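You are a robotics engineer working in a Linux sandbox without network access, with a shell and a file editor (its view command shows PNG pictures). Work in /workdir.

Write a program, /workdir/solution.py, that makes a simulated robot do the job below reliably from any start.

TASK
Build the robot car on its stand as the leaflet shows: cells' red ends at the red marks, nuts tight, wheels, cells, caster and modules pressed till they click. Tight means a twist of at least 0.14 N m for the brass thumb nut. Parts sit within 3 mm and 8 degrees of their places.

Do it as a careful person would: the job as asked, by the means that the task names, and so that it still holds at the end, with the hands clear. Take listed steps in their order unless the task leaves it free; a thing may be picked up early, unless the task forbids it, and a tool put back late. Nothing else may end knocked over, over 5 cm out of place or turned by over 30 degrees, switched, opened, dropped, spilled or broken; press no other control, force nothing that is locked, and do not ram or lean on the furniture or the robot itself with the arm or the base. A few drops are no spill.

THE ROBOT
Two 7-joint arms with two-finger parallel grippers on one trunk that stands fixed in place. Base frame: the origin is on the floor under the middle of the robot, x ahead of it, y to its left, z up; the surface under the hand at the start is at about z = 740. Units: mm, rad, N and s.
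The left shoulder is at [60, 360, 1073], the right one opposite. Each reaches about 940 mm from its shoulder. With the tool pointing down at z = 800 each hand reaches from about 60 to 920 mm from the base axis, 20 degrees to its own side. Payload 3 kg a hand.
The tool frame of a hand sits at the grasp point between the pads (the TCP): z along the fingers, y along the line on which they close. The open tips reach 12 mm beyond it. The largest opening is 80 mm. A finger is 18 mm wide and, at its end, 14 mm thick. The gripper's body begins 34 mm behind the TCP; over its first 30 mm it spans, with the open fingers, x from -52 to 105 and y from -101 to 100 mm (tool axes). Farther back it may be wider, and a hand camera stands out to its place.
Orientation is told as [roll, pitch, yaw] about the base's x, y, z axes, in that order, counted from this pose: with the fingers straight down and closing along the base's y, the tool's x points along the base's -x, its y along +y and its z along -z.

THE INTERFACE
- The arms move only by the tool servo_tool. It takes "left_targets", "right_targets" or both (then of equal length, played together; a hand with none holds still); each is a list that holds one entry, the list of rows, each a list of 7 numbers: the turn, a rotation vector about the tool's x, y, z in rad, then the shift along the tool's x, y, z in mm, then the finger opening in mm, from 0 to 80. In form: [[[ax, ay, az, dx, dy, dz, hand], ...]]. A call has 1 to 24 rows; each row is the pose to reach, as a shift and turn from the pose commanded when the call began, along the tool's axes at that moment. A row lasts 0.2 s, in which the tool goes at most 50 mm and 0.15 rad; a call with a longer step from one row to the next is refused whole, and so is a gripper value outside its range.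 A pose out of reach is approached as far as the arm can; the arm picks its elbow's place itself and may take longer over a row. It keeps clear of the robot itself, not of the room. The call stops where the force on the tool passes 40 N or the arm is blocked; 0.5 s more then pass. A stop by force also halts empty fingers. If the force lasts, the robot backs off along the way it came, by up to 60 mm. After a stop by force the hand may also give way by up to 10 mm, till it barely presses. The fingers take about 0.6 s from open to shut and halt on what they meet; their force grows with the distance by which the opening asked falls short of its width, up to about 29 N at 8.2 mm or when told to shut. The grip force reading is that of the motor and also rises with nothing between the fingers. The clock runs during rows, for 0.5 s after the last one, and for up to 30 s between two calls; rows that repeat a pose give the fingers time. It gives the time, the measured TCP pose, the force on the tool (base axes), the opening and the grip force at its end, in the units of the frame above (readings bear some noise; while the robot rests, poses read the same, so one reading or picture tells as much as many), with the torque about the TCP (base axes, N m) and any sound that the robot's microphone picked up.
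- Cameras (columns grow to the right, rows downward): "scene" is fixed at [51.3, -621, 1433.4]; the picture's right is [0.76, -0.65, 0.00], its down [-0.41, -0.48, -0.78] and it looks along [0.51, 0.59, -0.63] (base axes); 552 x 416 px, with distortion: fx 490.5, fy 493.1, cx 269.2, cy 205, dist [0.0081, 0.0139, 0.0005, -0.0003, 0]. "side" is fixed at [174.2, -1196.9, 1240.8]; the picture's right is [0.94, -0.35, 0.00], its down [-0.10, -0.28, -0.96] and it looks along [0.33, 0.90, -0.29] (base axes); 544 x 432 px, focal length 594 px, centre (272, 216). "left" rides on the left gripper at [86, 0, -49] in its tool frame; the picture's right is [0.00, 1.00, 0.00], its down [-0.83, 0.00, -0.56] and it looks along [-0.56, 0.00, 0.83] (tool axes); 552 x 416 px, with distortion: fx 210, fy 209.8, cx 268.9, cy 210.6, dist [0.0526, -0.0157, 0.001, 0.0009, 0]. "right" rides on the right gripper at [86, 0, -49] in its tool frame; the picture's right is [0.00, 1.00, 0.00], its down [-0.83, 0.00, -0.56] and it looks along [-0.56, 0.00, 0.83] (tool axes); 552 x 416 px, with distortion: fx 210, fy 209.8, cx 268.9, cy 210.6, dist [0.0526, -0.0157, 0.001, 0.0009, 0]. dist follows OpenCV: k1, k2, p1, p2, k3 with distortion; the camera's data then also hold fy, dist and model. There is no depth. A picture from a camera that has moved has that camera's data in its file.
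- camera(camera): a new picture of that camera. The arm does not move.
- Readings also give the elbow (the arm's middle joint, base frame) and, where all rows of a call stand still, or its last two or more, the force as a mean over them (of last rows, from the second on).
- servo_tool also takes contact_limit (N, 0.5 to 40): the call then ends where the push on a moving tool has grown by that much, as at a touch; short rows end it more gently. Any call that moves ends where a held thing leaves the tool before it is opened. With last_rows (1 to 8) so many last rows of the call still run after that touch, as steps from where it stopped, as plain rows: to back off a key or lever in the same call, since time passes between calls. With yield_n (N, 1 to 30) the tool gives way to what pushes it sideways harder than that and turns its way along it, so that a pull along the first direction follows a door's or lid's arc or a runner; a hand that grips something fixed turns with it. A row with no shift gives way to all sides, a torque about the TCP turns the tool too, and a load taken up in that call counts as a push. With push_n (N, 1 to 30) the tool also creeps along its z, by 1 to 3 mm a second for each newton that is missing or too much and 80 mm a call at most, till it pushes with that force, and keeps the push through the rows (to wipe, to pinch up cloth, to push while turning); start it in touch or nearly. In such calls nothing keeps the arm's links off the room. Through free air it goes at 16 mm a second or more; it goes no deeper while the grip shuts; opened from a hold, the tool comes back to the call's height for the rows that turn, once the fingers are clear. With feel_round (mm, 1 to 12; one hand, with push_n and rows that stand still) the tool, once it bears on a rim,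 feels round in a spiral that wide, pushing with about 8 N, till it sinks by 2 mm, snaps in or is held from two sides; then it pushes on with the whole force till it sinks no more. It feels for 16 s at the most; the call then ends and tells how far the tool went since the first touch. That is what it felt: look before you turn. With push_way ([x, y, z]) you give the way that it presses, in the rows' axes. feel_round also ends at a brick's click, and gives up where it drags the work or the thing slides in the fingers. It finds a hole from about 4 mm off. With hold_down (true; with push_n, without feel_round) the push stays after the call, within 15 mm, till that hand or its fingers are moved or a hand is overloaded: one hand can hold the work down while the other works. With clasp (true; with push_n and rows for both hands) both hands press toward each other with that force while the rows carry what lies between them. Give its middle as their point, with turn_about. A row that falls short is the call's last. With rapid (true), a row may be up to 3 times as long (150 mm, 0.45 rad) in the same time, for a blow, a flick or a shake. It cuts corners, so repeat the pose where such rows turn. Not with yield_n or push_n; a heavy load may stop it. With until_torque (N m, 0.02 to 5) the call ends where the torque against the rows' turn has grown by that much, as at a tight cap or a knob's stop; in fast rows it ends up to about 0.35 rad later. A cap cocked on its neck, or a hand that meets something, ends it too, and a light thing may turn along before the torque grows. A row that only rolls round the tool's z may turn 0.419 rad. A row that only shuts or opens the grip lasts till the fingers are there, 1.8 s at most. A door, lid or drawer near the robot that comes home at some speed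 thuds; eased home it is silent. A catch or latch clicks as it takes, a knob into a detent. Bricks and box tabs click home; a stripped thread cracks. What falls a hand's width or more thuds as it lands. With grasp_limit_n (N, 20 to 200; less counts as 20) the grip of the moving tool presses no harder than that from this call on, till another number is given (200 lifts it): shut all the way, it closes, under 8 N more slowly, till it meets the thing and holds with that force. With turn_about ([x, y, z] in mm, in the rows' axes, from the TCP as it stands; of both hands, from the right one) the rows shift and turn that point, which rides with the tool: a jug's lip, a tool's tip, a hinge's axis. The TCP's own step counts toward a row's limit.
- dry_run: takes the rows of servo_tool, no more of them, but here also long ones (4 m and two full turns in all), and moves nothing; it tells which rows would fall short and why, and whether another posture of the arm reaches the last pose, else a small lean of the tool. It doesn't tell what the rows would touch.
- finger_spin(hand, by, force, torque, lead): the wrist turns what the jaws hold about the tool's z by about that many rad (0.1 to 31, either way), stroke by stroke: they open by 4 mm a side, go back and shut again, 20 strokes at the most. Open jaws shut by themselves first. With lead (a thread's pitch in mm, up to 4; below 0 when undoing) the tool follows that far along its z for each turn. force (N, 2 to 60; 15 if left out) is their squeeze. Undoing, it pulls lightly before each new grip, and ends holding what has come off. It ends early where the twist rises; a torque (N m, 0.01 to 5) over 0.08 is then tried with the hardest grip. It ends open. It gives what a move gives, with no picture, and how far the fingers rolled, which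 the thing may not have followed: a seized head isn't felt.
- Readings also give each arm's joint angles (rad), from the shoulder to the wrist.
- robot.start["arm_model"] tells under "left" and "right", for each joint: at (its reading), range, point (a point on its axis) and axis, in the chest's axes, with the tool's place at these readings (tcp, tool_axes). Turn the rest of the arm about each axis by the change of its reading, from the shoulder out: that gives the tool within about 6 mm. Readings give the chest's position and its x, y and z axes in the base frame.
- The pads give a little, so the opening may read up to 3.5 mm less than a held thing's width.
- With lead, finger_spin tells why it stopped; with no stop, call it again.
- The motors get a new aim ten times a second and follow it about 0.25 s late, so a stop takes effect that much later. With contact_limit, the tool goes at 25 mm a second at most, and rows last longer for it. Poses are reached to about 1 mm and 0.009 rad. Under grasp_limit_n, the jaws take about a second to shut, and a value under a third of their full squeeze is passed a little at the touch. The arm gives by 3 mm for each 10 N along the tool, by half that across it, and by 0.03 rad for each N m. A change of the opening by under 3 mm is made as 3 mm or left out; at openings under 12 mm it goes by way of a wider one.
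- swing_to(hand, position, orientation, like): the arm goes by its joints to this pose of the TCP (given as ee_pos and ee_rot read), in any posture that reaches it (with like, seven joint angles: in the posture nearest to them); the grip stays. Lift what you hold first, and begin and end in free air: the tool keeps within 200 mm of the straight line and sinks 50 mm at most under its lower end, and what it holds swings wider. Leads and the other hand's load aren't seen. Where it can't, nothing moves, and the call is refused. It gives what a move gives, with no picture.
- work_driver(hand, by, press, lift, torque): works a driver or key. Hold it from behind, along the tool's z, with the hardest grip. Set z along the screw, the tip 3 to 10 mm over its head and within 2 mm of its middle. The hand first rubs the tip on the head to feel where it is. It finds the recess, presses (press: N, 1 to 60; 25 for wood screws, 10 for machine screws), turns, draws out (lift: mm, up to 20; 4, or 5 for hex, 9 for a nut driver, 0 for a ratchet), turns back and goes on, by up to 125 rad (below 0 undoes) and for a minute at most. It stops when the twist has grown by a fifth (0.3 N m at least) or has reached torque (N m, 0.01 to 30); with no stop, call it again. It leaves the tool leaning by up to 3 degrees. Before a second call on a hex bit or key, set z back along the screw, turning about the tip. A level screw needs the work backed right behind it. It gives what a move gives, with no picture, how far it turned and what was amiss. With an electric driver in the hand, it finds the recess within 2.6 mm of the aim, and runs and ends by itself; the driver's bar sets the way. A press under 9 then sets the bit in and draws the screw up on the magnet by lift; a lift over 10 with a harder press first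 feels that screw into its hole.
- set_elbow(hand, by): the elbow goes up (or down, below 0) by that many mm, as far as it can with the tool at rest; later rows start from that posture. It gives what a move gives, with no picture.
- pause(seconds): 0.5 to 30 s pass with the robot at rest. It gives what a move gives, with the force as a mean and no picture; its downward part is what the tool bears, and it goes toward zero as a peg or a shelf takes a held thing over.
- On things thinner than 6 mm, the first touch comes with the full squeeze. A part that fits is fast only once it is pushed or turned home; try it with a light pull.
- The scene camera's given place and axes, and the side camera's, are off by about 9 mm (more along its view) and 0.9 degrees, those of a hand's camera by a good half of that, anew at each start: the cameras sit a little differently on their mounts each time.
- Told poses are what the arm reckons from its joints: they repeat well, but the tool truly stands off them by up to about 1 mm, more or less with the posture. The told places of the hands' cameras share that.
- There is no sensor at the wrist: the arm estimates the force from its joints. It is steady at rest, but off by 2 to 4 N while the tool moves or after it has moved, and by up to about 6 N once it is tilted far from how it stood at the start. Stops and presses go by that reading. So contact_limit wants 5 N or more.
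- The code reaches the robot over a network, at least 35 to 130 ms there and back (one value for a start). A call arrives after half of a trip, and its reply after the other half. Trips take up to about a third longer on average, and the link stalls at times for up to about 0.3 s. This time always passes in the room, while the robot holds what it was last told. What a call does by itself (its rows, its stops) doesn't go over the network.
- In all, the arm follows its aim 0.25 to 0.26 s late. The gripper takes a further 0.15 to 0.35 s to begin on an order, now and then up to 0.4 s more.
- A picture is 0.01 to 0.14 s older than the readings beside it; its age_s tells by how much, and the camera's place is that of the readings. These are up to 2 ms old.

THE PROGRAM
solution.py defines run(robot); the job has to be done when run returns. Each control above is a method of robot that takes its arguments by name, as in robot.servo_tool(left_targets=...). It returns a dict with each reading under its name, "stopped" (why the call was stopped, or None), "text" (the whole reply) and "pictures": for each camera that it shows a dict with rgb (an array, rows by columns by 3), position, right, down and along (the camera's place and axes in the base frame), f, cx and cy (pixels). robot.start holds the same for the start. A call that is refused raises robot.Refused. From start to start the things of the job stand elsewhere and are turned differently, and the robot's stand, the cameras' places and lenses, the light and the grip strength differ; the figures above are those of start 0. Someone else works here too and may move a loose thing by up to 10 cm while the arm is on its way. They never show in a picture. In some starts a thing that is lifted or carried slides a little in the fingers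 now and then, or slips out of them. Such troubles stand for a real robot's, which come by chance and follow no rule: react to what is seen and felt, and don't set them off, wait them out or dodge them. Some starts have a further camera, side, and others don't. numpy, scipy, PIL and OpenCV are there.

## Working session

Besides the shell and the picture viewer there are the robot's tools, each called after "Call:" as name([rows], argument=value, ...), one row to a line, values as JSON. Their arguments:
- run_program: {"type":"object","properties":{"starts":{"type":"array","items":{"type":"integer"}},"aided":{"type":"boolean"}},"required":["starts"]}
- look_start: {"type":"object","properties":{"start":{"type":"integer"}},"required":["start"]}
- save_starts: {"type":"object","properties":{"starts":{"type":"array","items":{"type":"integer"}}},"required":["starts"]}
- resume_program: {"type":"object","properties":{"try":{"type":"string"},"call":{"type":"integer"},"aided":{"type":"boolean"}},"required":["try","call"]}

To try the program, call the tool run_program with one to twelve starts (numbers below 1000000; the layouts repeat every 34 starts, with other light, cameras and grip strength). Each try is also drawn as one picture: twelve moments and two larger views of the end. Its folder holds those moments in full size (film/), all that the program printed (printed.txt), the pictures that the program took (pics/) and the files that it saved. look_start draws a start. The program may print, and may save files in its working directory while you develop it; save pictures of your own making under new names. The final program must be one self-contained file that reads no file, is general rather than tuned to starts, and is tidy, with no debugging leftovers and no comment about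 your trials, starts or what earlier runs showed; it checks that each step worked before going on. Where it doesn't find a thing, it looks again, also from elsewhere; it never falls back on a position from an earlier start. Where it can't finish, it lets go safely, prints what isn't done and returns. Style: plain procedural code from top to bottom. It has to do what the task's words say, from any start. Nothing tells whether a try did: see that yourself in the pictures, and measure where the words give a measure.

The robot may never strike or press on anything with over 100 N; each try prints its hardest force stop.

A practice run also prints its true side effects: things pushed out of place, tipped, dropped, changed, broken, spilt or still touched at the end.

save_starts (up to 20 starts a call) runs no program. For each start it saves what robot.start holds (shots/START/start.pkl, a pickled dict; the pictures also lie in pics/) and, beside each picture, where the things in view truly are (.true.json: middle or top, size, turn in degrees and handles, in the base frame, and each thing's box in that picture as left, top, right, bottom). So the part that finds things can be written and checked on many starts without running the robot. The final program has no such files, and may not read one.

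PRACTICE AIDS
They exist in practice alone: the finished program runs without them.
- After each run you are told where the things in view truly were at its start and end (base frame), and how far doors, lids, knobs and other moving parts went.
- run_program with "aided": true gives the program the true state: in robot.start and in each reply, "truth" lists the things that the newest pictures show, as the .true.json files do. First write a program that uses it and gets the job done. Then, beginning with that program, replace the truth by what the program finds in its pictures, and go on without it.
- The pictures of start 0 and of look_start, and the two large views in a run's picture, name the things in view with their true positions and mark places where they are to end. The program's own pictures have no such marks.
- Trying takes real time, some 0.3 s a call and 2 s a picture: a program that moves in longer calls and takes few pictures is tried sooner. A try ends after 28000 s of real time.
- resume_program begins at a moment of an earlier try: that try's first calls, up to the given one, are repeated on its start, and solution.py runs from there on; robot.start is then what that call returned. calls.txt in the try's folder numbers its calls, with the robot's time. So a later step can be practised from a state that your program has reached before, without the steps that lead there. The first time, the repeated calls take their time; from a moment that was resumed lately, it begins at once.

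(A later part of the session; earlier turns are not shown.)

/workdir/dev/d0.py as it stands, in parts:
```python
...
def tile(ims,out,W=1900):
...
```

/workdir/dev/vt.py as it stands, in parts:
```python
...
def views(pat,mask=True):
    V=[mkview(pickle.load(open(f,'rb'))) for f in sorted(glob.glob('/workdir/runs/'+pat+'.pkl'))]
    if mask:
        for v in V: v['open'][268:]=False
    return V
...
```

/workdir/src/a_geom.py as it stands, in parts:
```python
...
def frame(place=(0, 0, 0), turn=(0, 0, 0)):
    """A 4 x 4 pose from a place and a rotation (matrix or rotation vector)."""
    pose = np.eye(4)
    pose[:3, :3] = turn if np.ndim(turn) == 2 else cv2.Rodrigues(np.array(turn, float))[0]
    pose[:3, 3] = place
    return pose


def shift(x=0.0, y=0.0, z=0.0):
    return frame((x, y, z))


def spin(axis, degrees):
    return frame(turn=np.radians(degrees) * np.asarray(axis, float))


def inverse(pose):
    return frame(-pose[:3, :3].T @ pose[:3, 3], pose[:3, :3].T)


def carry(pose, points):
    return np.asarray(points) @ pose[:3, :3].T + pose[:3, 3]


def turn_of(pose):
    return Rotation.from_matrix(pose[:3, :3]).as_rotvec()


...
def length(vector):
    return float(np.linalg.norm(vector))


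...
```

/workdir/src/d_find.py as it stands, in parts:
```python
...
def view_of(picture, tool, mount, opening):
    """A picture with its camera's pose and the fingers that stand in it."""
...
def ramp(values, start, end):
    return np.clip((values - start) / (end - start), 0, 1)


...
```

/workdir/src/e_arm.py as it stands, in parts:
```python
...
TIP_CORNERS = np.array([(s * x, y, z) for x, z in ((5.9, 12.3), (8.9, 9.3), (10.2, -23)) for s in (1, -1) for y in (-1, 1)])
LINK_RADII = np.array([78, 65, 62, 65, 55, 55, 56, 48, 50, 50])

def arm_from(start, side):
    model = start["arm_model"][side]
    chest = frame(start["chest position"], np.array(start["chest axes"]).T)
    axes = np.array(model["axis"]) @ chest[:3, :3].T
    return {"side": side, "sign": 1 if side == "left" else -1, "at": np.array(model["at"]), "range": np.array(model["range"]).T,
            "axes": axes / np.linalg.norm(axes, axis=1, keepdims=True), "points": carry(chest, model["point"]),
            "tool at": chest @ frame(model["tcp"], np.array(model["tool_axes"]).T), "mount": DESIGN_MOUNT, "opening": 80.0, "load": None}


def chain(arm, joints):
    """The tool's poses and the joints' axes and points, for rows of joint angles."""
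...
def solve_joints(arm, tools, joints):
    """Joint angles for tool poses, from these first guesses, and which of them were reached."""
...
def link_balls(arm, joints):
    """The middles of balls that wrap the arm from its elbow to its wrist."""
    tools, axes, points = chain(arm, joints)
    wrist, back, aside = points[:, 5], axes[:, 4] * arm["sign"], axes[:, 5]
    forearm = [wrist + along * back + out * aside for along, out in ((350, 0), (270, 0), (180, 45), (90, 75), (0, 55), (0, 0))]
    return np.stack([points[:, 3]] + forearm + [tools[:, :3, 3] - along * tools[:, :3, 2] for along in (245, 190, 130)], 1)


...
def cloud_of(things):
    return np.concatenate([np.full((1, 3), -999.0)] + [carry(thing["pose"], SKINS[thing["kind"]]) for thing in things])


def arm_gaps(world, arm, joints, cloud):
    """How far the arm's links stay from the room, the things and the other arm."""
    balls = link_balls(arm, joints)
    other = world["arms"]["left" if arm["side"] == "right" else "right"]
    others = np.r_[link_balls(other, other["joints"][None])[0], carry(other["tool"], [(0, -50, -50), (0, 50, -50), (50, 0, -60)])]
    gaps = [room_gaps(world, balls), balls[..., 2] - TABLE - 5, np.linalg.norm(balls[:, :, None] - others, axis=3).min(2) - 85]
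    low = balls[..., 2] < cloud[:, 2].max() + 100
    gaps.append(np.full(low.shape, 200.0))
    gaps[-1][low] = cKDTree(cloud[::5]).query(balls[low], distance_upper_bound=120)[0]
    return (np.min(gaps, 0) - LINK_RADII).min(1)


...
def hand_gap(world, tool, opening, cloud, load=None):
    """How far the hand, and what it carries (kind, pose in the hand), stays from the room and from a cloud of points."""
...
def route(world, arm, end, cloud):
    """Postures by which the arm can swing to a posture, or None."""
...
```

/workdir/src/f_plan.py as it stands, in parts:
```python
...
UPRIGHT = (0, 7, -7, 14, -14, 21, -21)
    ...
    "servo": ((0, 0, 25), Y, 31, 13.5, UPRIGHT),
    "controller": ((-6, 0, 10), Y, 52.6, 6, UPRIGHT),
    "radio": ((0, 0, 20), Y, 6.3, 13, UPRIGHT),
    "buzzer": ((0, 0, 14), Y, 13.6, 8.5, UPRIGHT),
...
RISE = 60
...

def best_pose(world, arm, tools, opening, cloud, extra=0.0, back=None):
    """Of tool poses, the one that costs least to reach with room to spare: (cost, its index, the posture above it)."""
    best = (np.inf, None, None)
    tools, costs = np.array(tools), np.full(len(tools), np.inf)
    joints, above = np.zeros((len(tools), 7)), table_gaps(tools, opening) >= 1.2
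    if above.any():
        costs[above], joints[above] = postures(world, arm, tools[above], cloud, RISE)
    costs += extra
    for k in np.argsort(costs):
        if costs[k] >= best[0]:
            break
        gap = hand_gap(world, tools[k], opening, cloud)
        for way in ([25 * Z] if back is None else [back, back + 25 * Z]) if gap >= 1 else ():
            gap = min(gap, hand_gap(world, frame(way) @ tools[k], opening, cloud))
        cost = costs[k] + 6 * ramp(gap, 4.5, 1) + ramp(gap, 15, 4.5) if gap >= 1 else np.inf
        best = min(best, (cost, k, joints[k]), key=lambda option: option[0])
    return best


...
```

```bash
cd /workdir && cat dev/d0.py dev/t12.py dev/t17.py dev/exp2.py dev/base0.py; ls dev/*.pkl | head -50
```

```text
import sys,glob,pickle,time,json
for f in ('a_geom','b_models','c_render','d_find','e_arm','f_plan','h_job'): exec(open(f'/workdir/src/{f}.py').read())
np.set_printoptions(precision=2,suppress=True,linewidth=170)
N=frame((86,0,-49),Rotation.from_matrix(np.array([[0,1,0],[-.8268,0,-.5625],[-.5625,0,.8268]]).T).as_matrix())
def load(s,pat):
    return [pickle.load(open(f,'rb')) for f in sorted(glob.glob(f'/workdir/runs/010_start{s}/*{pat}.pkl'))]
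def truth(s): return json.load(open(f'/workdir/shots/{s%34}/pics/000_scene.true.json'))['things']
from scipy.spatial.transform import Rotation as Rot
MOUNTS=pickle.load(open('/workdir/dev/mounts.pkl','rb'))
def V(s,pat): return [dict(view_of(p,frame(*p['tool']),MOUNTS[s,p['hand']],p['gap']),p=p) for p in load(s,pat)]
def tile(ims,out,W=1900):
    rows=[];cur=[]
    for i in ims:
        if cur and sum(c.shape[1] for c in cur)+i.shape[1]>W: rows.append(cur);cur=[]
        cur.append(i)
    rows.append(cur);R=[]
    W=max(sum(c.shape[1] for c in r) for r in rows)
    for r in rows:
        h=max(c.shape[0] for c in r);a=np.zeros((h,W,3),np.uint8);x=0
        for c in r: a[:c.shape[0],x:x+c.shape[1]]=c;x+=c.shape[1]
        R.append(a)
    cv2.imwrite('/workdir/v/'+out+'.png',np.vstack(R))
def overlay(v,things,z=4,margin=10,win=None,text=None,lines=True):
    lens=v['lens'];items=items_in(v,*things[0],things[1:])
    if win is None: win=window_of(lens,carry(items[0][1],corners_of(items[0][0])),margin)
    img=v['rgb'][win[1]:win[3],win[0]:win[2]]
    if not img.size: return np.zeros((10,10,3),np.uint8)
    img=(255*(np.clip(cv2.resize(img,None,fx=z,fy=z,interpolation=cv2.INTER_CUBIC),0,255)/255)**0.7).astype(np.uint8)
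    ys,xs=np.mgrid[:img.shape[0],:img.shape[1]]
    uv=np.stack([(xs+0.5+0.5)/z-0.5+win[0],(ys+0.5+0.5)/z-0.5+win[1]],-1)
    fl=cv2.undistortPoints(uv.reshape(-1,1,2),lens['matrix'],lens['dist']).reshape(1,*xs.shape,2)
    M=lens['matrix'].copy();M[:2,2]=(M[:2,2]-win[:2]+0.5)*z-0.5;M[0,0]*=z;M[1,1]*=z
    L=dict(matrix=M,dist=lens['dist'],rays=np.stack([fl[...,0],fl[...,1],np.ones(fl.shape[:3])]).astype(np.float32),size=np.array(xs.shape[::-1]))
    lab=draw(L,items,np.r_[0,0,L['size']],1)['label'][0]
    e=np.zeros(lab.shape,bool);e[1:]|=lab[1:]!=lab[:-1];e[:,1:]|=lab[:,1:]!=lab[:,:-1]
    if lines: img[e]=(img[e]*0.35+np.array([0,255,60])*0.65).astype(np.uint8)
    img=img[::-1,::-1,::-1].copy()
    if text: cv2.putText(img,text,(2,11),0,.38,(0,0,0),3);cv2.putText(img,text,(2,11),0,.38,(0,255,255),1)
    return img
def mkworld(s):
    st=pickle.load(open(f'/workdir/shots/{s}/start.pkl','rb'));arms={h:arm_from(st,h) for h in('left','right')}
    th=[{'kind':k,'pose':T,'state':'fixed' if k=='chassis' else 'loose'} for k,T in pickle.load(open(f'/workdir/dev/things{s}.pkl','rb'))]
    th.append({'kind':'board','pose':th[1]['pose'].copy(),'state':'fixed'})
    w={'arms':arms,'things':th,'car':th[0],'leaflet':pickle.load(open(f'/workdir/dev/leaf{s}.pkl','rb'))}
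    w['board']=th[-1]
    for h,a in arms.items():
        a['tool']=frame((330,330*a['sign'],1080),np.diag([-1.,1,-1]));a['joints']=solve_joints(a,a['tool'][None],a['at'][None])[0][0]
    return w
from d0 import *
NAME={'motor':'gear motor','deck':'upper deck','cell':'lithium cell','caster':'ball caster','wheel':'car wheel','nut':'brass thumb nut','controller':'car controller','servo':'steering servo','lamp':'headlamp','buzzer':'car buzzer','radio':'radio module'}
CNT={'motor':2,'cell':2,'wheel':2,'nut':2,'lamp':2}
for s in map(int,sys.argv[1:]):
    t0=time.time();Vs=V(s,'survey');frees=[clear_of(v,[]) for v in Vs];things=[];car=None;board=None;out=[];ims=[]
    def allowed(p):
        if car is None: return 450<p[0]<850 and abs(p[1])<300
        x,y=p[:2]-car[:2,3]
        return -400<x<330 and abs(y)<585 and not(x>155 and abs(y)<215+(x-155)*.0)
    def floor_at(kind,p):
        if kind=='deck': return 758
        if board is not None:
            x,y,_=carry(inverse(board),p)
            if -123<x<75 and -60<y<149: return 746
        return 740
    for kind in KINDS:
        t=time.time();f=search(kind,Vs,frees,allowed,floor_at,CNT.get(kind,1));n=CNT.get(kind,1);new=[]
        txt=kind[:4]
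        for q,T in f[:n]:
            c=carry(T,middle_of(MODELS[kind]));e=min([length(c-x['centre']) for x in truth(s) if x['name']==NAME.get(kind)] or [-1]);txt+=f' {q:.2f}'+(f'({e:.0f}!)' if e>4 else '');new.append((MODELS[kind],T));things.append((kind,T))
            k=max(range(len(Vs)),key=lambda k:(lambda a:a[0]**2*a[1])(showing(Vs[k],frees[k],kind,T)))
            if kind not in('chassis','deck'): ims.append(overlay(Vs[k],[(MODELS[kind],T)],3,4,text=f'{q:.2f}'))
        if len(f)<n: txt+=' MISSING'
        txt+=f' |{f[n][0]:.2f}' if len(f)>n else ''
        out.append(txt)
        if kind=='chassis': car=f[0][1]
        if kind=='deck' and f: board=f[0][1]
        frees=[fr&clear_of(dict(v,hand=[]),new) for v,fr in zip(Vs,frees)]
    print(s,'; '.join(out),f'T={time.time()-t0:.0f}',flush=True);tile(ims,f'f{s}');pickle.dump(things,open(f'things{s}.pkl','wb'))
from d0 import *
for s in map(int,sys.argv[1:]):
    w=mkworld(s);named={'chassis':w['car']};out=[];t0=time.time()
    for st in leaflet_steps():
        st['host']=named[st['host']];seat=seat_of(st);c=[t for t in w['things'] if t['kind']==st['kind'] and t['state']=='loose']
        if not c: out.append(st['name']+' none');continue
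        th=min(c,key=lambda t:length(t['pose'][:3,3]-seat[:3,3])+(10*tilt_between('motor',t['pose'],seat) if t['kind']=='motor' else 0));txt=st['name'].replace('left ','L').replace('right ','R')[:5]
        for a in range(3):
            t=time.time();p=plan_move(w,th,st)
            if p is None: txt+=' FAIL';break
            le=lambda T:np.degrees(np.arccos(-T[2,2]))*np.sign(-T[2,0])
            if 'goal' in p:
                txt+=f" {p['arm']['side'][0]}{le(p['pose']@p['grip']):.0f}>{le(p['goal']@p['grip']):.0f}[{p['cost']:.0f}]"
                th['pose']=resting(th['kind'],p['rest'],p['goal'][:2,3],0,740);y=max(range(0,360,5),key=lambda y:np.trace((spin(Z,y)@p['rest']@inverse(p['goal']))[:3,:3]));th['pose']=resting(th['kind'],p['rest'],p['goal'][:2,3],y,740);th['moved']=1
            else: txt+=f" {p['arm']['side'][0].upper()}{le(p['pose']@p['grip']):.0f}>{le(st['host']['pose']@p['seat']@p['grip']):.0f}[{p['cost']:.0f}]";break
        th['pose']=seat;th['state']='fitted';named[st['name']]=th;out.append(txt)
    print(s,'; '.join(out),f'T={time.time()-t0:.0f}',flush=True)
def shoot(name,h,cam=None):
    p=S.robot.camera(camera=cam or h)['pictures'][cam or h];r=S.r;p['tool']=pose(h);p['q']=r[h+'_joint angles'];p['gap']=r[h+'_finger_gap'];p['hand']=h;p['t']=r['t']
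    S.n=getattr(S,'n',0)+1;pickle.dump(p,open(f'{S.n:03d}_{name}.pkl','wb'));return p
def go(h,p,yaw,pitch=0):
    R=rot_of([0,np.radians(pitch),np.radians(yaw)]);q0=np.array(S.r[h+'_joint angles']);t0=S.r['t']
    if not swing(h,p,R,np.radians(yaw)): print('unreachable',h,p,yaw);return False
    q1=np.array(S.r[h+'_joint angles']);a=pose(h)[0];t1=S.r['t'];S.r=S.robot.pause(seconds=0.5)
    S.log.append((h,p,yaw,t1-t0,q0,q1,a-p,pose(h)[0]-p));return True
def blue(p):
    hsv=cv2.cvtColor(p['rgb'],cv2.COLOR_RGB2HSV);m=((abs(hsv[...,0].astype(int)-108)<9)&(hsv[...,1]>110)).astype(np.uint8);m[268:]=0
    m=cv2.morphologyEx(m,cv2.MORPH_CLOSE,np.ones((5,5),np.uint8));n,l,st,c=cv2.connectedComponentsWithStats(m);k=1+st[1:,4].argmax()
    v,u=np.nonzero(l==k);d=(u[:,None]-p['cx'])/210*p['right']+(v[:,None]-p['cy'])/210*p['down']+p['along']
    P=p['position']+d*((772-p['position'][2])/d[:,2:]);lo,hi=np.percentile(P,[1,99],axis=0);return np.array([lo[0]+85,(lo[1]+hi[1])/2,775])
def run(robot):
    init(robot);S.log=[];pickle.dump(robot.start,open('start.pkl','wb'))
    go('left',[360,300,1020],0)
    go('right',[450,-130,960],0);shoot('survey','right')
    go('right',[450,-420,960],0);shoot('survey','right')
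    go('right',[740,-420,960],0);shoot('survey','right')
    go('right',[700,-130,980],0,10);shoot('survey','right')
    go('right',[580,0,980],0,10);c=blue(shoot('survey','right'));print(c)
    for h,s in (('right',1),('left',-1)):
        if h=='left':
            go('right',[360,-360,1020],0)
            for p,yaw,pitch in (([450,280,960],0,0),([700,260,980],0,10),([600,280,940],70,0)):
                go(h,p,yaw,pitch);shoot('survey',h)
        for yaw,pitch,d in ((0,0,175),(-70,0,170),(80,10,165),(20,-20,170)):
            R=rot_of([0,np.radians(pitch),np.radians(s*yaw)]);p=c-d*R@CAMZ-R@CAMP
            if go(h,p,s*yaw,pitch): shoot('chassis',h)
    go('left',[360,300,1020],0);shoot('scene','left','scene')
    pickle.dump(S.log,open('log.pk','wb'))
import numpy as np, cv2, time, pickle, os
from scipy.spatial.transform import Rotation as Rot
R0=np.diag([-1.,1,-1])
def rot_of(rpy): return Rot.from_euler('xyz',rpy).as_matrix()@R0
def rpy_of(R): return Rot.from_matrix(R@R0).as_euler('xyz')
class S: pass
def init(robot):
    S.robot=robot; S.r=robot.start; S.gap={h:80 for h in('left','right')}
def pose(h): return np.array(S.r[h+'_ee_pos']),rot_of(S.r[h+'_ee_rot'])
def move(h,p,R=None,gap=None,step=45,astep=0.14,hold=1,**kw):
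    if gap is not None: S.gap[h]=gap
    while True:
        p0,Ra=pose(h)
        if R is None: R=Ra
        d=Ra.T@(np.array(p)-p0); a=Rot.from_matrix(Ra.T@R).as_rotvec()
        n=max(1,int(np.ceil(max(np.linalg.norm(d)/step,np.linalg.norm(a)/astep))))
        m=min(n,24-hold)
        rows=[list(a*(i+1)/n)+list(d*(i+1)/n)+[S.gap[h]] for i in range(m)]
        rows+=[rows[-1]]*hold
        S.r=S.robot.servo_tool(**{h+'_targets':[[list(map(float,r)) for r in rows]]},**kw)
        if m==n or S.r['stopped']: break
    if S.r['stopped']: print('STOP',S.r['stopped'])
    return S.r
def snap(c):
    r=S.robot.camera(camera=c); return r['pictures'][c]
CAMP=np.array([86.,0,-49]); CAMZ=np.array([-0.5625,0,0.8268])
def look(h,target,R,dist):
    c=np.array(target)-dist*R@CAMZ
    move(h,c-R@CAMP,R,hold=2)
    return snap(h)
dev/car0.pkl
dev/car1.pkl
dev/car10.pkl
dev/car11.pkl
dev/car12.pkl
dev/car13.pkl
dev/car14.pkl
dev/car15.pkl
dev/car16.pkl
dev/car17.pkl
dev/car18.pkl
dev/car19.pkl
dev/car2.pkl
dev/car20.pkl
dev/car21.pkl
dev/car22.pkl
dev/car23.pkl
dev/car24.pkl
dev/car25.pkl
dev/car26.pkl
dev/car27.pkl
dev/car28.pkl
dev/car29.pkl
dev/car3.pkl
dev/car30.pkl
dev/car31.pkl
dev/car32.pkl
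dev/car33.pkl
dev/car4.pkl
dev/car5.pkl
dev/car6.pkl
dev/car7.pkl
dev/car8.pkl
dev/car9.pkl
dev/fit4.pkl
dev/fit4c.pkl
dev/fit5.pkl
dev/leaf0.pkl
dev/leaf1.pkl
dev/leaf10.pkl
dev/leaf11.pkl
dev/leaf2.pkl
dev/leaf3.pkl
dev/leaf4.pkl
dev/leaf5.pkl
dev/leaf6.pkl
dev/leaf7.pkl
dev/leaf8.pkl
dev/leaf9.pkl
dev/m0.pkl
```

View /workdir/start0/pics/000_scene.png

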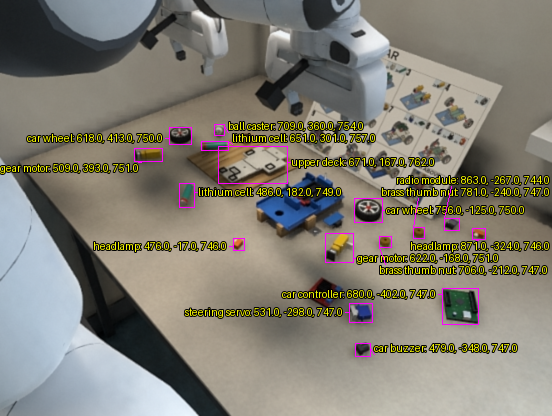

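```bash
cd /workdir && ls runs; ls runs/010_start0 | head -40; head -30 runs/010_start0/calls.txt; ls runs/007*; head -12 runs/007*/calls.txt; ls runs/007*/pics | head; cat dev/kin0.py | tail -25
```

```text
003_start0
004_start0
005_start0
005_start4
005_start5
006_start4
007_start0
007_start4
008_start0
008_start1
008_start10
008_start11
008_start2
008_start3
008_start4
008_start5
008_start6
008_start7
008_start8
008_start9
009_start1
010_start0
010_start1
010_start10
010_start11
010_start2
010_start3
010_start4
010_start5
010_start6
010_start7
010_start8
010_start9
001_survey.pkl
002_survey.pkl
003_survey.pkl
004_survey.pkl
005_survey.pkl
006_chassis.pkl
007_chassis.pkl
008_chassis.pkl
009_chassis.pkl
010_survey.pkl
011_survey.pkl
012_survey.pkl
013_chassis.pkl
014_chassis.pkl
015_chassis.pkl
016_chassis.pkl
017_scene.pkl
calls.txt
film
film.png
log.pk
pics
printed.txt
solution.py
start.pkl
1 1.9 s swing_to
2 3.0 s pause
3 4.2 s swing_to
4 5.3 s pause
5 5.3 s camera
6 7.4 s swing_to
7 8.4 s pause
8 8.5 s camera
9 11.0 s swing_to
10 12.1 s pause
11 12.1 s camera
12 14.3 s swing_to
13 15.4 s pause
14 15.4 s camera
15 17.4 s swing_to
16 18.5 s pause
17 18.5 s camera
18 20.6 s swing_to
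19 21.6 s pause
20 21.7 s camera
21 24.2 s swing_to
22 25.3 s pause
23 25.4 s camera
24 29.5 s swing_to
25 30.6 s pause
26 30.6 s camera
27 33.0 s swing_to
28 34.1 s pause
29 34.1 s camera
30 36.9 s swing_to
runs/007_start0:
calls.txt
film
film.png
pics
printed.txt
solution.py

runs/007_start4:
001_par112.pkl
002_par112.pkl
003_par112.pkl
004_par112.pkl
005_par112.pkl
006_par90.pkl
007_par90.pkl
008_par90.pkl
009_par90.pkl
010_par90.pkl
011_perp112.pkl
012_perp112.pkl
013_perp112.pkl
014_perp112.pkl
015_perp112.pkl
016_perp90.pkl
017_perp90.pkl
018_perp90.pkl
019_perp90.pkl
020_perp90.pkl
021_par130_cams_up.pkl
022_par130_cams_up.pkl
023_par130_cams_up.pkl
024_par130_cams_up.pkl
025_par130_cams_up.pkl
026_par112_one_cam_up.pkl
027_par112_one_cam_up.pkl
028_par112_one_cam_up.pkl
029_par112_one_cam_up.pkl
030_par112_one_cam_up.pkl
calls.txt
film
film.png
pics
printed.txt
solution.py
==> runs/007_start0/calls.txt <==
1 1.6 s servo_tool
2 4.2 s swing_to
3 5.8 s servo_tool
4 7.7 s servo_tool
5 8.7 s servo_tool
6 10.1 s servo_tool
7 12.0 s servo_tool
8 13.0 s servo_tool
9 14.3 s servo_tool
10 16.3 s servo_tool
11 17.2 s servo_tool
12 18.4 s servo_tool

==> runs/007_start4/calls.txt <==
1 1.9 s servo_tool
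2 3.5 s servo_tool
3 7.7 s swing_to
4 12.0 s swing_to
5 12.1 s camera
6 12.2 s camera
7 13.3 s servo_tool
8 13.4 s dry_run
9 16.8 s servo_tool
10 16.9 s camera
11 16.9 s camera
12 17.0 s camera
runs/007_start0/pics:
000_left.json
000_left.png
000_right.json
000_right.png
000_scene.json
000_scene.png
000_side.json
000_side.png

    except S.robot.Refused as e:
        print('refused',e); return False

    return True
def keep(name,h,cam=None):
    p=snap(cam or h); p['tool']=pose(h); p['q']=S.r[h+'_joint angles']; p['gap']=S.r[h+'_finger_gap']; p['hand']=h
    S.n=getattr(S,'n',0)+1
    pickle.dump(p,open(f'{S.n:03d}_{name}.pkl','wb'))
    return p
def orbit(h,name,t,views):
    s=1 if h=='right' else -1
    az=np.arctan2(t[1]+360*s,t[0]-60)
    for dy,pitch,dist in views:
        yaw=az+s*np.radians(dy);R=rot_of([0,np.radians(pitch),yaw])
        p=np.array(t)-dist*R@CAMZ-R@CAMP
        q=ik(h,p,R,seed(h,p,yaw))
        if q is None: print('no ik',name,dy,pitch); continue
        p0,Ra=pose(h)
        far=np.linalg.norm(p-p0)>130 or Rot.from_matrix(Ra.T@R).magnitude()>1.7
        if far:
            move(h,[p0[0],p0[1],max(p0[2],900)])
            if not swing(h,[p[0],p[1],max(p[2],900)],R,yaw): continue
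        move(h,p,R,hold=2)
        pass
        keep(name,h)
```

```bash
cd /workdir && ls v | head -80; ls pics | head
```

```text
a.png
b.png
c.png
f0.png
f1.png
f10.png
f11.png
f2.png
f3.png
f4.png
f5.png
f6.png
f7.png
f8.png
f9.png
mos.png
s0.png
s1.png
scenes.png
sheet.png
```

```bash
cd /workdir && python - <<'EOF'
import re
p='src/e_arm.py';s=open(p).read()
s=s.replace('''    return {"side": side, "sign": 1 if side == "left" else -1, "at": np.array(model["at"]), "range": np.array(model["range"]).T,
            "axes": axes / np.linalg.norm(axes, axis=1, keepdims=True), "points": carry(chest, model["point"]),
            "tool at": chest @ frame(model["tcp"], np.array(model["tool_axes"]).T), "mount": DESIGN_MOUNT, "opening": 80.0, "load": None}
''','''    arm = {"side": side, "sign": 1 if side == "left" else -1, "at": np.array(model["at"]), "range": np.array(model["range"]).T,
           "axes": axes / np.linalg.norm(axes, axis=1, keepdims=True), "points": carry(chest, model["point"]),
           "tool at": chest @ frame(model["tcp"], np.array(model["tool_axes"]).T), "mount": DESIGN_MOUNT, "order": 80.0, "load": None}
    parked = frame((330, 330 * arm["sign"], 1080), DOWN)
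    arm["parked"] = solve_joints(arm, parked[None], arm["at"][None])[0][0]
    arm["parked balls"] = np.r_[link_balls(arm, arm["parked"][None])[0], carry(parked, [(0, -50, -50), (0, 50, -50), (50, 0, -60)])]
    return arm


def other_arm(world, arm):
    return world["arms"]["left" if arm["side"] == "right" else "right"]
''')
s=s.replace('''    """How far the arm's links stay from the room, the things and the other arm."""
    balls = link_balls(arm, joints)
    other = world["arms"]["left" if arm["side"] == "right" else "right"]
    others = np.r_[link_balls(other, other["joints"][None])[0], carry(other["tool"], [(0, -50, -50), (0, 50, -50), (50, 0, -60)])]
''','''    """How far the arm's links stay from the room, the things and the other arm, which is parked."""
    balls, others = link_balls(arm, joints), other_arm(world, arm)["parked balls"]
''')
s=s.replace('''LINK_RADII =''','''DOWN = np.diag([-1.0, 1.0, -1.0])
LINK_RADII =''')
open(p,'w').write(s)
p='src/f_plan.py';s=open(p).read()
s=s.replace('"controller": ((-6, 0, 10), Y, 52.6, 6, UPRIGHT)','"controller": ((-6, 0, 10), Y, 52.6, 7.2, UPRIGHT)')
s=s.replace('"radio": ((0, 0, 20), Y, 6.3, 13, UPRIGHT)','"radio": ((0, 0, 20), Y, 6.3, 16, UPRIGHT)')
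open(p,'w').write(s)
EOF
cat > src/g_move.py <<'EOF'


# ---------------------------------------------------------------- moving and looking

class Setback(Exception):
    """Something did not go as planned, and the step has to be taken up anew."""


def note(world, reply):
    for side, arm in world["arms"].items():
        turn = Rotation.from_euler("xyz", reply[side + "_ee_rot"]).as_matrix() @ DOWN
        arm.update(tool=frame(reply[side + "_ee_pos"], turn), joints=np.array(reply[side + "_joint angles"]),
                   opening=reply[side + "_finger_gap"], force=np.array(reply[side + "_force"]))
    return reply


def play(world, arm, rows, **options):
    rows = [[float(value) for value in row] for row in rows]
    return note(world, world["robot"].servo_tool(**{arm["side"] + "_targets": [rows]}, **options))


def glide(world, arm, goal, pace=35, **options):
    """Moves the tool along a straight line, by so many mm a row."""
    while True:
        move = inverse(arm["tool"]) @ goal
        whole = np.r_[turn_of(move), move[:3, 3]]
        count = int(max(length(whole[3:]) / pace, length(whole[:3]) / 0.12)) + 1
        rows = [[*(whole * min(k, count) / count), arm["order"]] for k in range(1, min(count + 2, 25))]
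        reply = play(world, arm, rows, **options)
        if count < 24 or reply["stopped"]:
            return reply


def set_fingers(world, arm, opening):
    arm["order"] = min(opening, 80.0)
    return play(world, arm, [[0, 0, 0, 0, 0, 0, arm["order"]]] * 3)


def stages(arm, start, end):
    """Splits a swing till the tool keeps near the straight line in each part."""
    places = chain(arm, np.linspace(start, end, 9))[0][:, :3, 3]
    astray = np.linalg.norm(places - np.linspace(places[0], places[-1], 9), axis=1).max()
    if astray < 130 and places[:, 2].min() > min(places[0, 2], places[-1, 2]) - 30:
        return [end]
    return stages(arm, start, (start + end) / 2) + stages(arm, (start + end) / 2, end)


def swing(world, arm, joints):
    """Takes the arm to a posture, clear of everything; the other arm makes room first."""
    other = other_arm(world, arm)
    if joints is not arm["parked"] and np.abs(other["joints"] - other["parked"]).max() > 0.1:
        swing(world, other, other["parked"])
    way = route(world, arm, joints, cloud_of([thing for thing in world["things"] if thing is not arm["load"]]))
    if way is None:
        raise Setback("no clear way for the arm")
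    for start, end in zip([arm["joints"]] + way, way):
        for stage in stages(arm, start, end):
            tool = chain(arm, stage[None])[0][0]
            orientation = Rotation.from_matrix(tool[:3, :3] @ DOWN).as_euler("xyz")
            reply = note(world, world["robot"].swing_to(hand=arm["side"], position=tool[:3, 3].tolist(),
                                                        orientation=orientation.tolist(), like=stage.tolist()))
            if reply["stopped"]:
                raise Setback("the arm was stopped on its way")
    note(world, world["robot"].pause(seconds=0.5))


def picture_from(world, arm):
    return world["robot"].camera(camera=arm["side"])["pictures"][arm["side"]]


def look(world, arm):
    """A view from the hand's camera. What the hand holds counts as part of the hand."""
    view = view_of(picture_from(world, arm), arm["tool"], arm["mount"], arm["opening"])
    if arm["load"]:
        view["hand"].append((MODELS[arm["load"]["kind"]], inverse(arm["mount"]) @ arm["load"]["in hand"]))
    return view


def load_of(arm):
    return arm["load"] and (arm["load"]["kind"], arm["load"]["in hand"])


def look_aside(world, arm, point):
    """Steps aside for a second view of a point, so that its distance can be told. Gives that view, if there is room."""
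    cloud = cloud_of([thing for thing in world["things"] if thing is not arm["load"]])
    tools = np.array([shift(65 * np.cos(angle), 65 * np.sin(angle), 10) @ arm["tool"] for angle in np.arange(12) * np.pi / 6])
    joints, reached = solve_joints(arm, tools, np.tile(arm["joints"], (len(tools), 1)))
    rays = np.array([carry(inverse(tool @ arm["mount"]), point) for tool in [arm["tool"], *tools]])
    ranges = np.linalg.norm(rays, axis=1)
    angles = np.arccos(rays[1:] @ rays[0] / ranges[1:] / ranges[0])
    shown = (rays[1:, 1] < 0.05 * rays[1:, 2]) & (rays[1:, 1] > -0.75 * rays[1:, 2])
    for k in np.argsort(-angles / ranges[1:] * np.where(shown, 1, 0.1)):
        if reached[k] and arm_gaps(world, arm, joints[k:k + 1], cloud)[0] > 10 and np.abs(joints[k] - arm["joints"]).max() < 0.45:
            if all(hand_gap(world, frame(share * (tools[k] - arm["tool"])[:3, 3]) @ arm["tool"], arm["opening"], cloud[::2], load_of(arm)) > 10
                   for share in (0.5, 1)):
                home = arm["tool"]
                glide(world, arm, tools[k])
                view = look(world, arm)
                glide(world, arm, home)
                return [view]
    return []


def look_at(world, point, distance, unlike=()):
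    """Brings a hand's camera to this distance from a point, to another side than in some earlier views."""
    tools = []
    for yaw, pitch in itertools.product(range(0, 360, 30), (10, 25)):
        tool = spin(Z, yaw) @ spin(Y, pitch) @ frame(turn=DOWN)
        tools.append(frame(point - carry(tool @ DESIGN_MOUNT, (0, -0.2 * distance, distance))) @ tool)
    extra = np.array([sum(6 * ramp(length((tool @ DESIGN_MOUNT - view["camera"])[:3, 3]), 0.6 * distance, 0) for view in unlike) for tool in tools])
    cloud, options = cloud_of(world["things"]), []
    for arm in world["arms"].values():
        turns = [length(turn_of(inverse(arm["tool"]) @ tool)) for tool in tools]
        idle = np.abs(arm["joints"] - arm["parked"]).max() < 0.1
        options.append((*best_pose(world, arm, tools, 80, cloud, extra + turns + 2 * idle, rise=0), arm))
    cost, _, joints, arm = min(options, key=lambda option: option[0])
    if cost == np.inf:
        raise Setback("no room to look from")
    swing(world, arm, joints)
    return look(world, arm)
EOF
python - <<'EOF'
p='/workdir/src/f_plan.py';s=open(p).read()
s=s.replace("def best_pose(world, arm, tools, opening, cloud, extra=0.0, back=None):","def best_pose(world, arm, tools, opening, cloud, extra=0.0, back=None, rise=RISE):").replace("cloud, RISE)\n    costs += extra","cloud, rise)\n    costs += extra")
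open(p,'w').write(s)
EOF
grep -n "rise" src/f_plan.py | head
```

```text
79:def best_pose(world, arm, tools, opening, cloud, extra=0.0, back=None, rise=RISE):
85:        costs[above], joints[above] = postures(world, arm, tools[above], cloud, rise)
```

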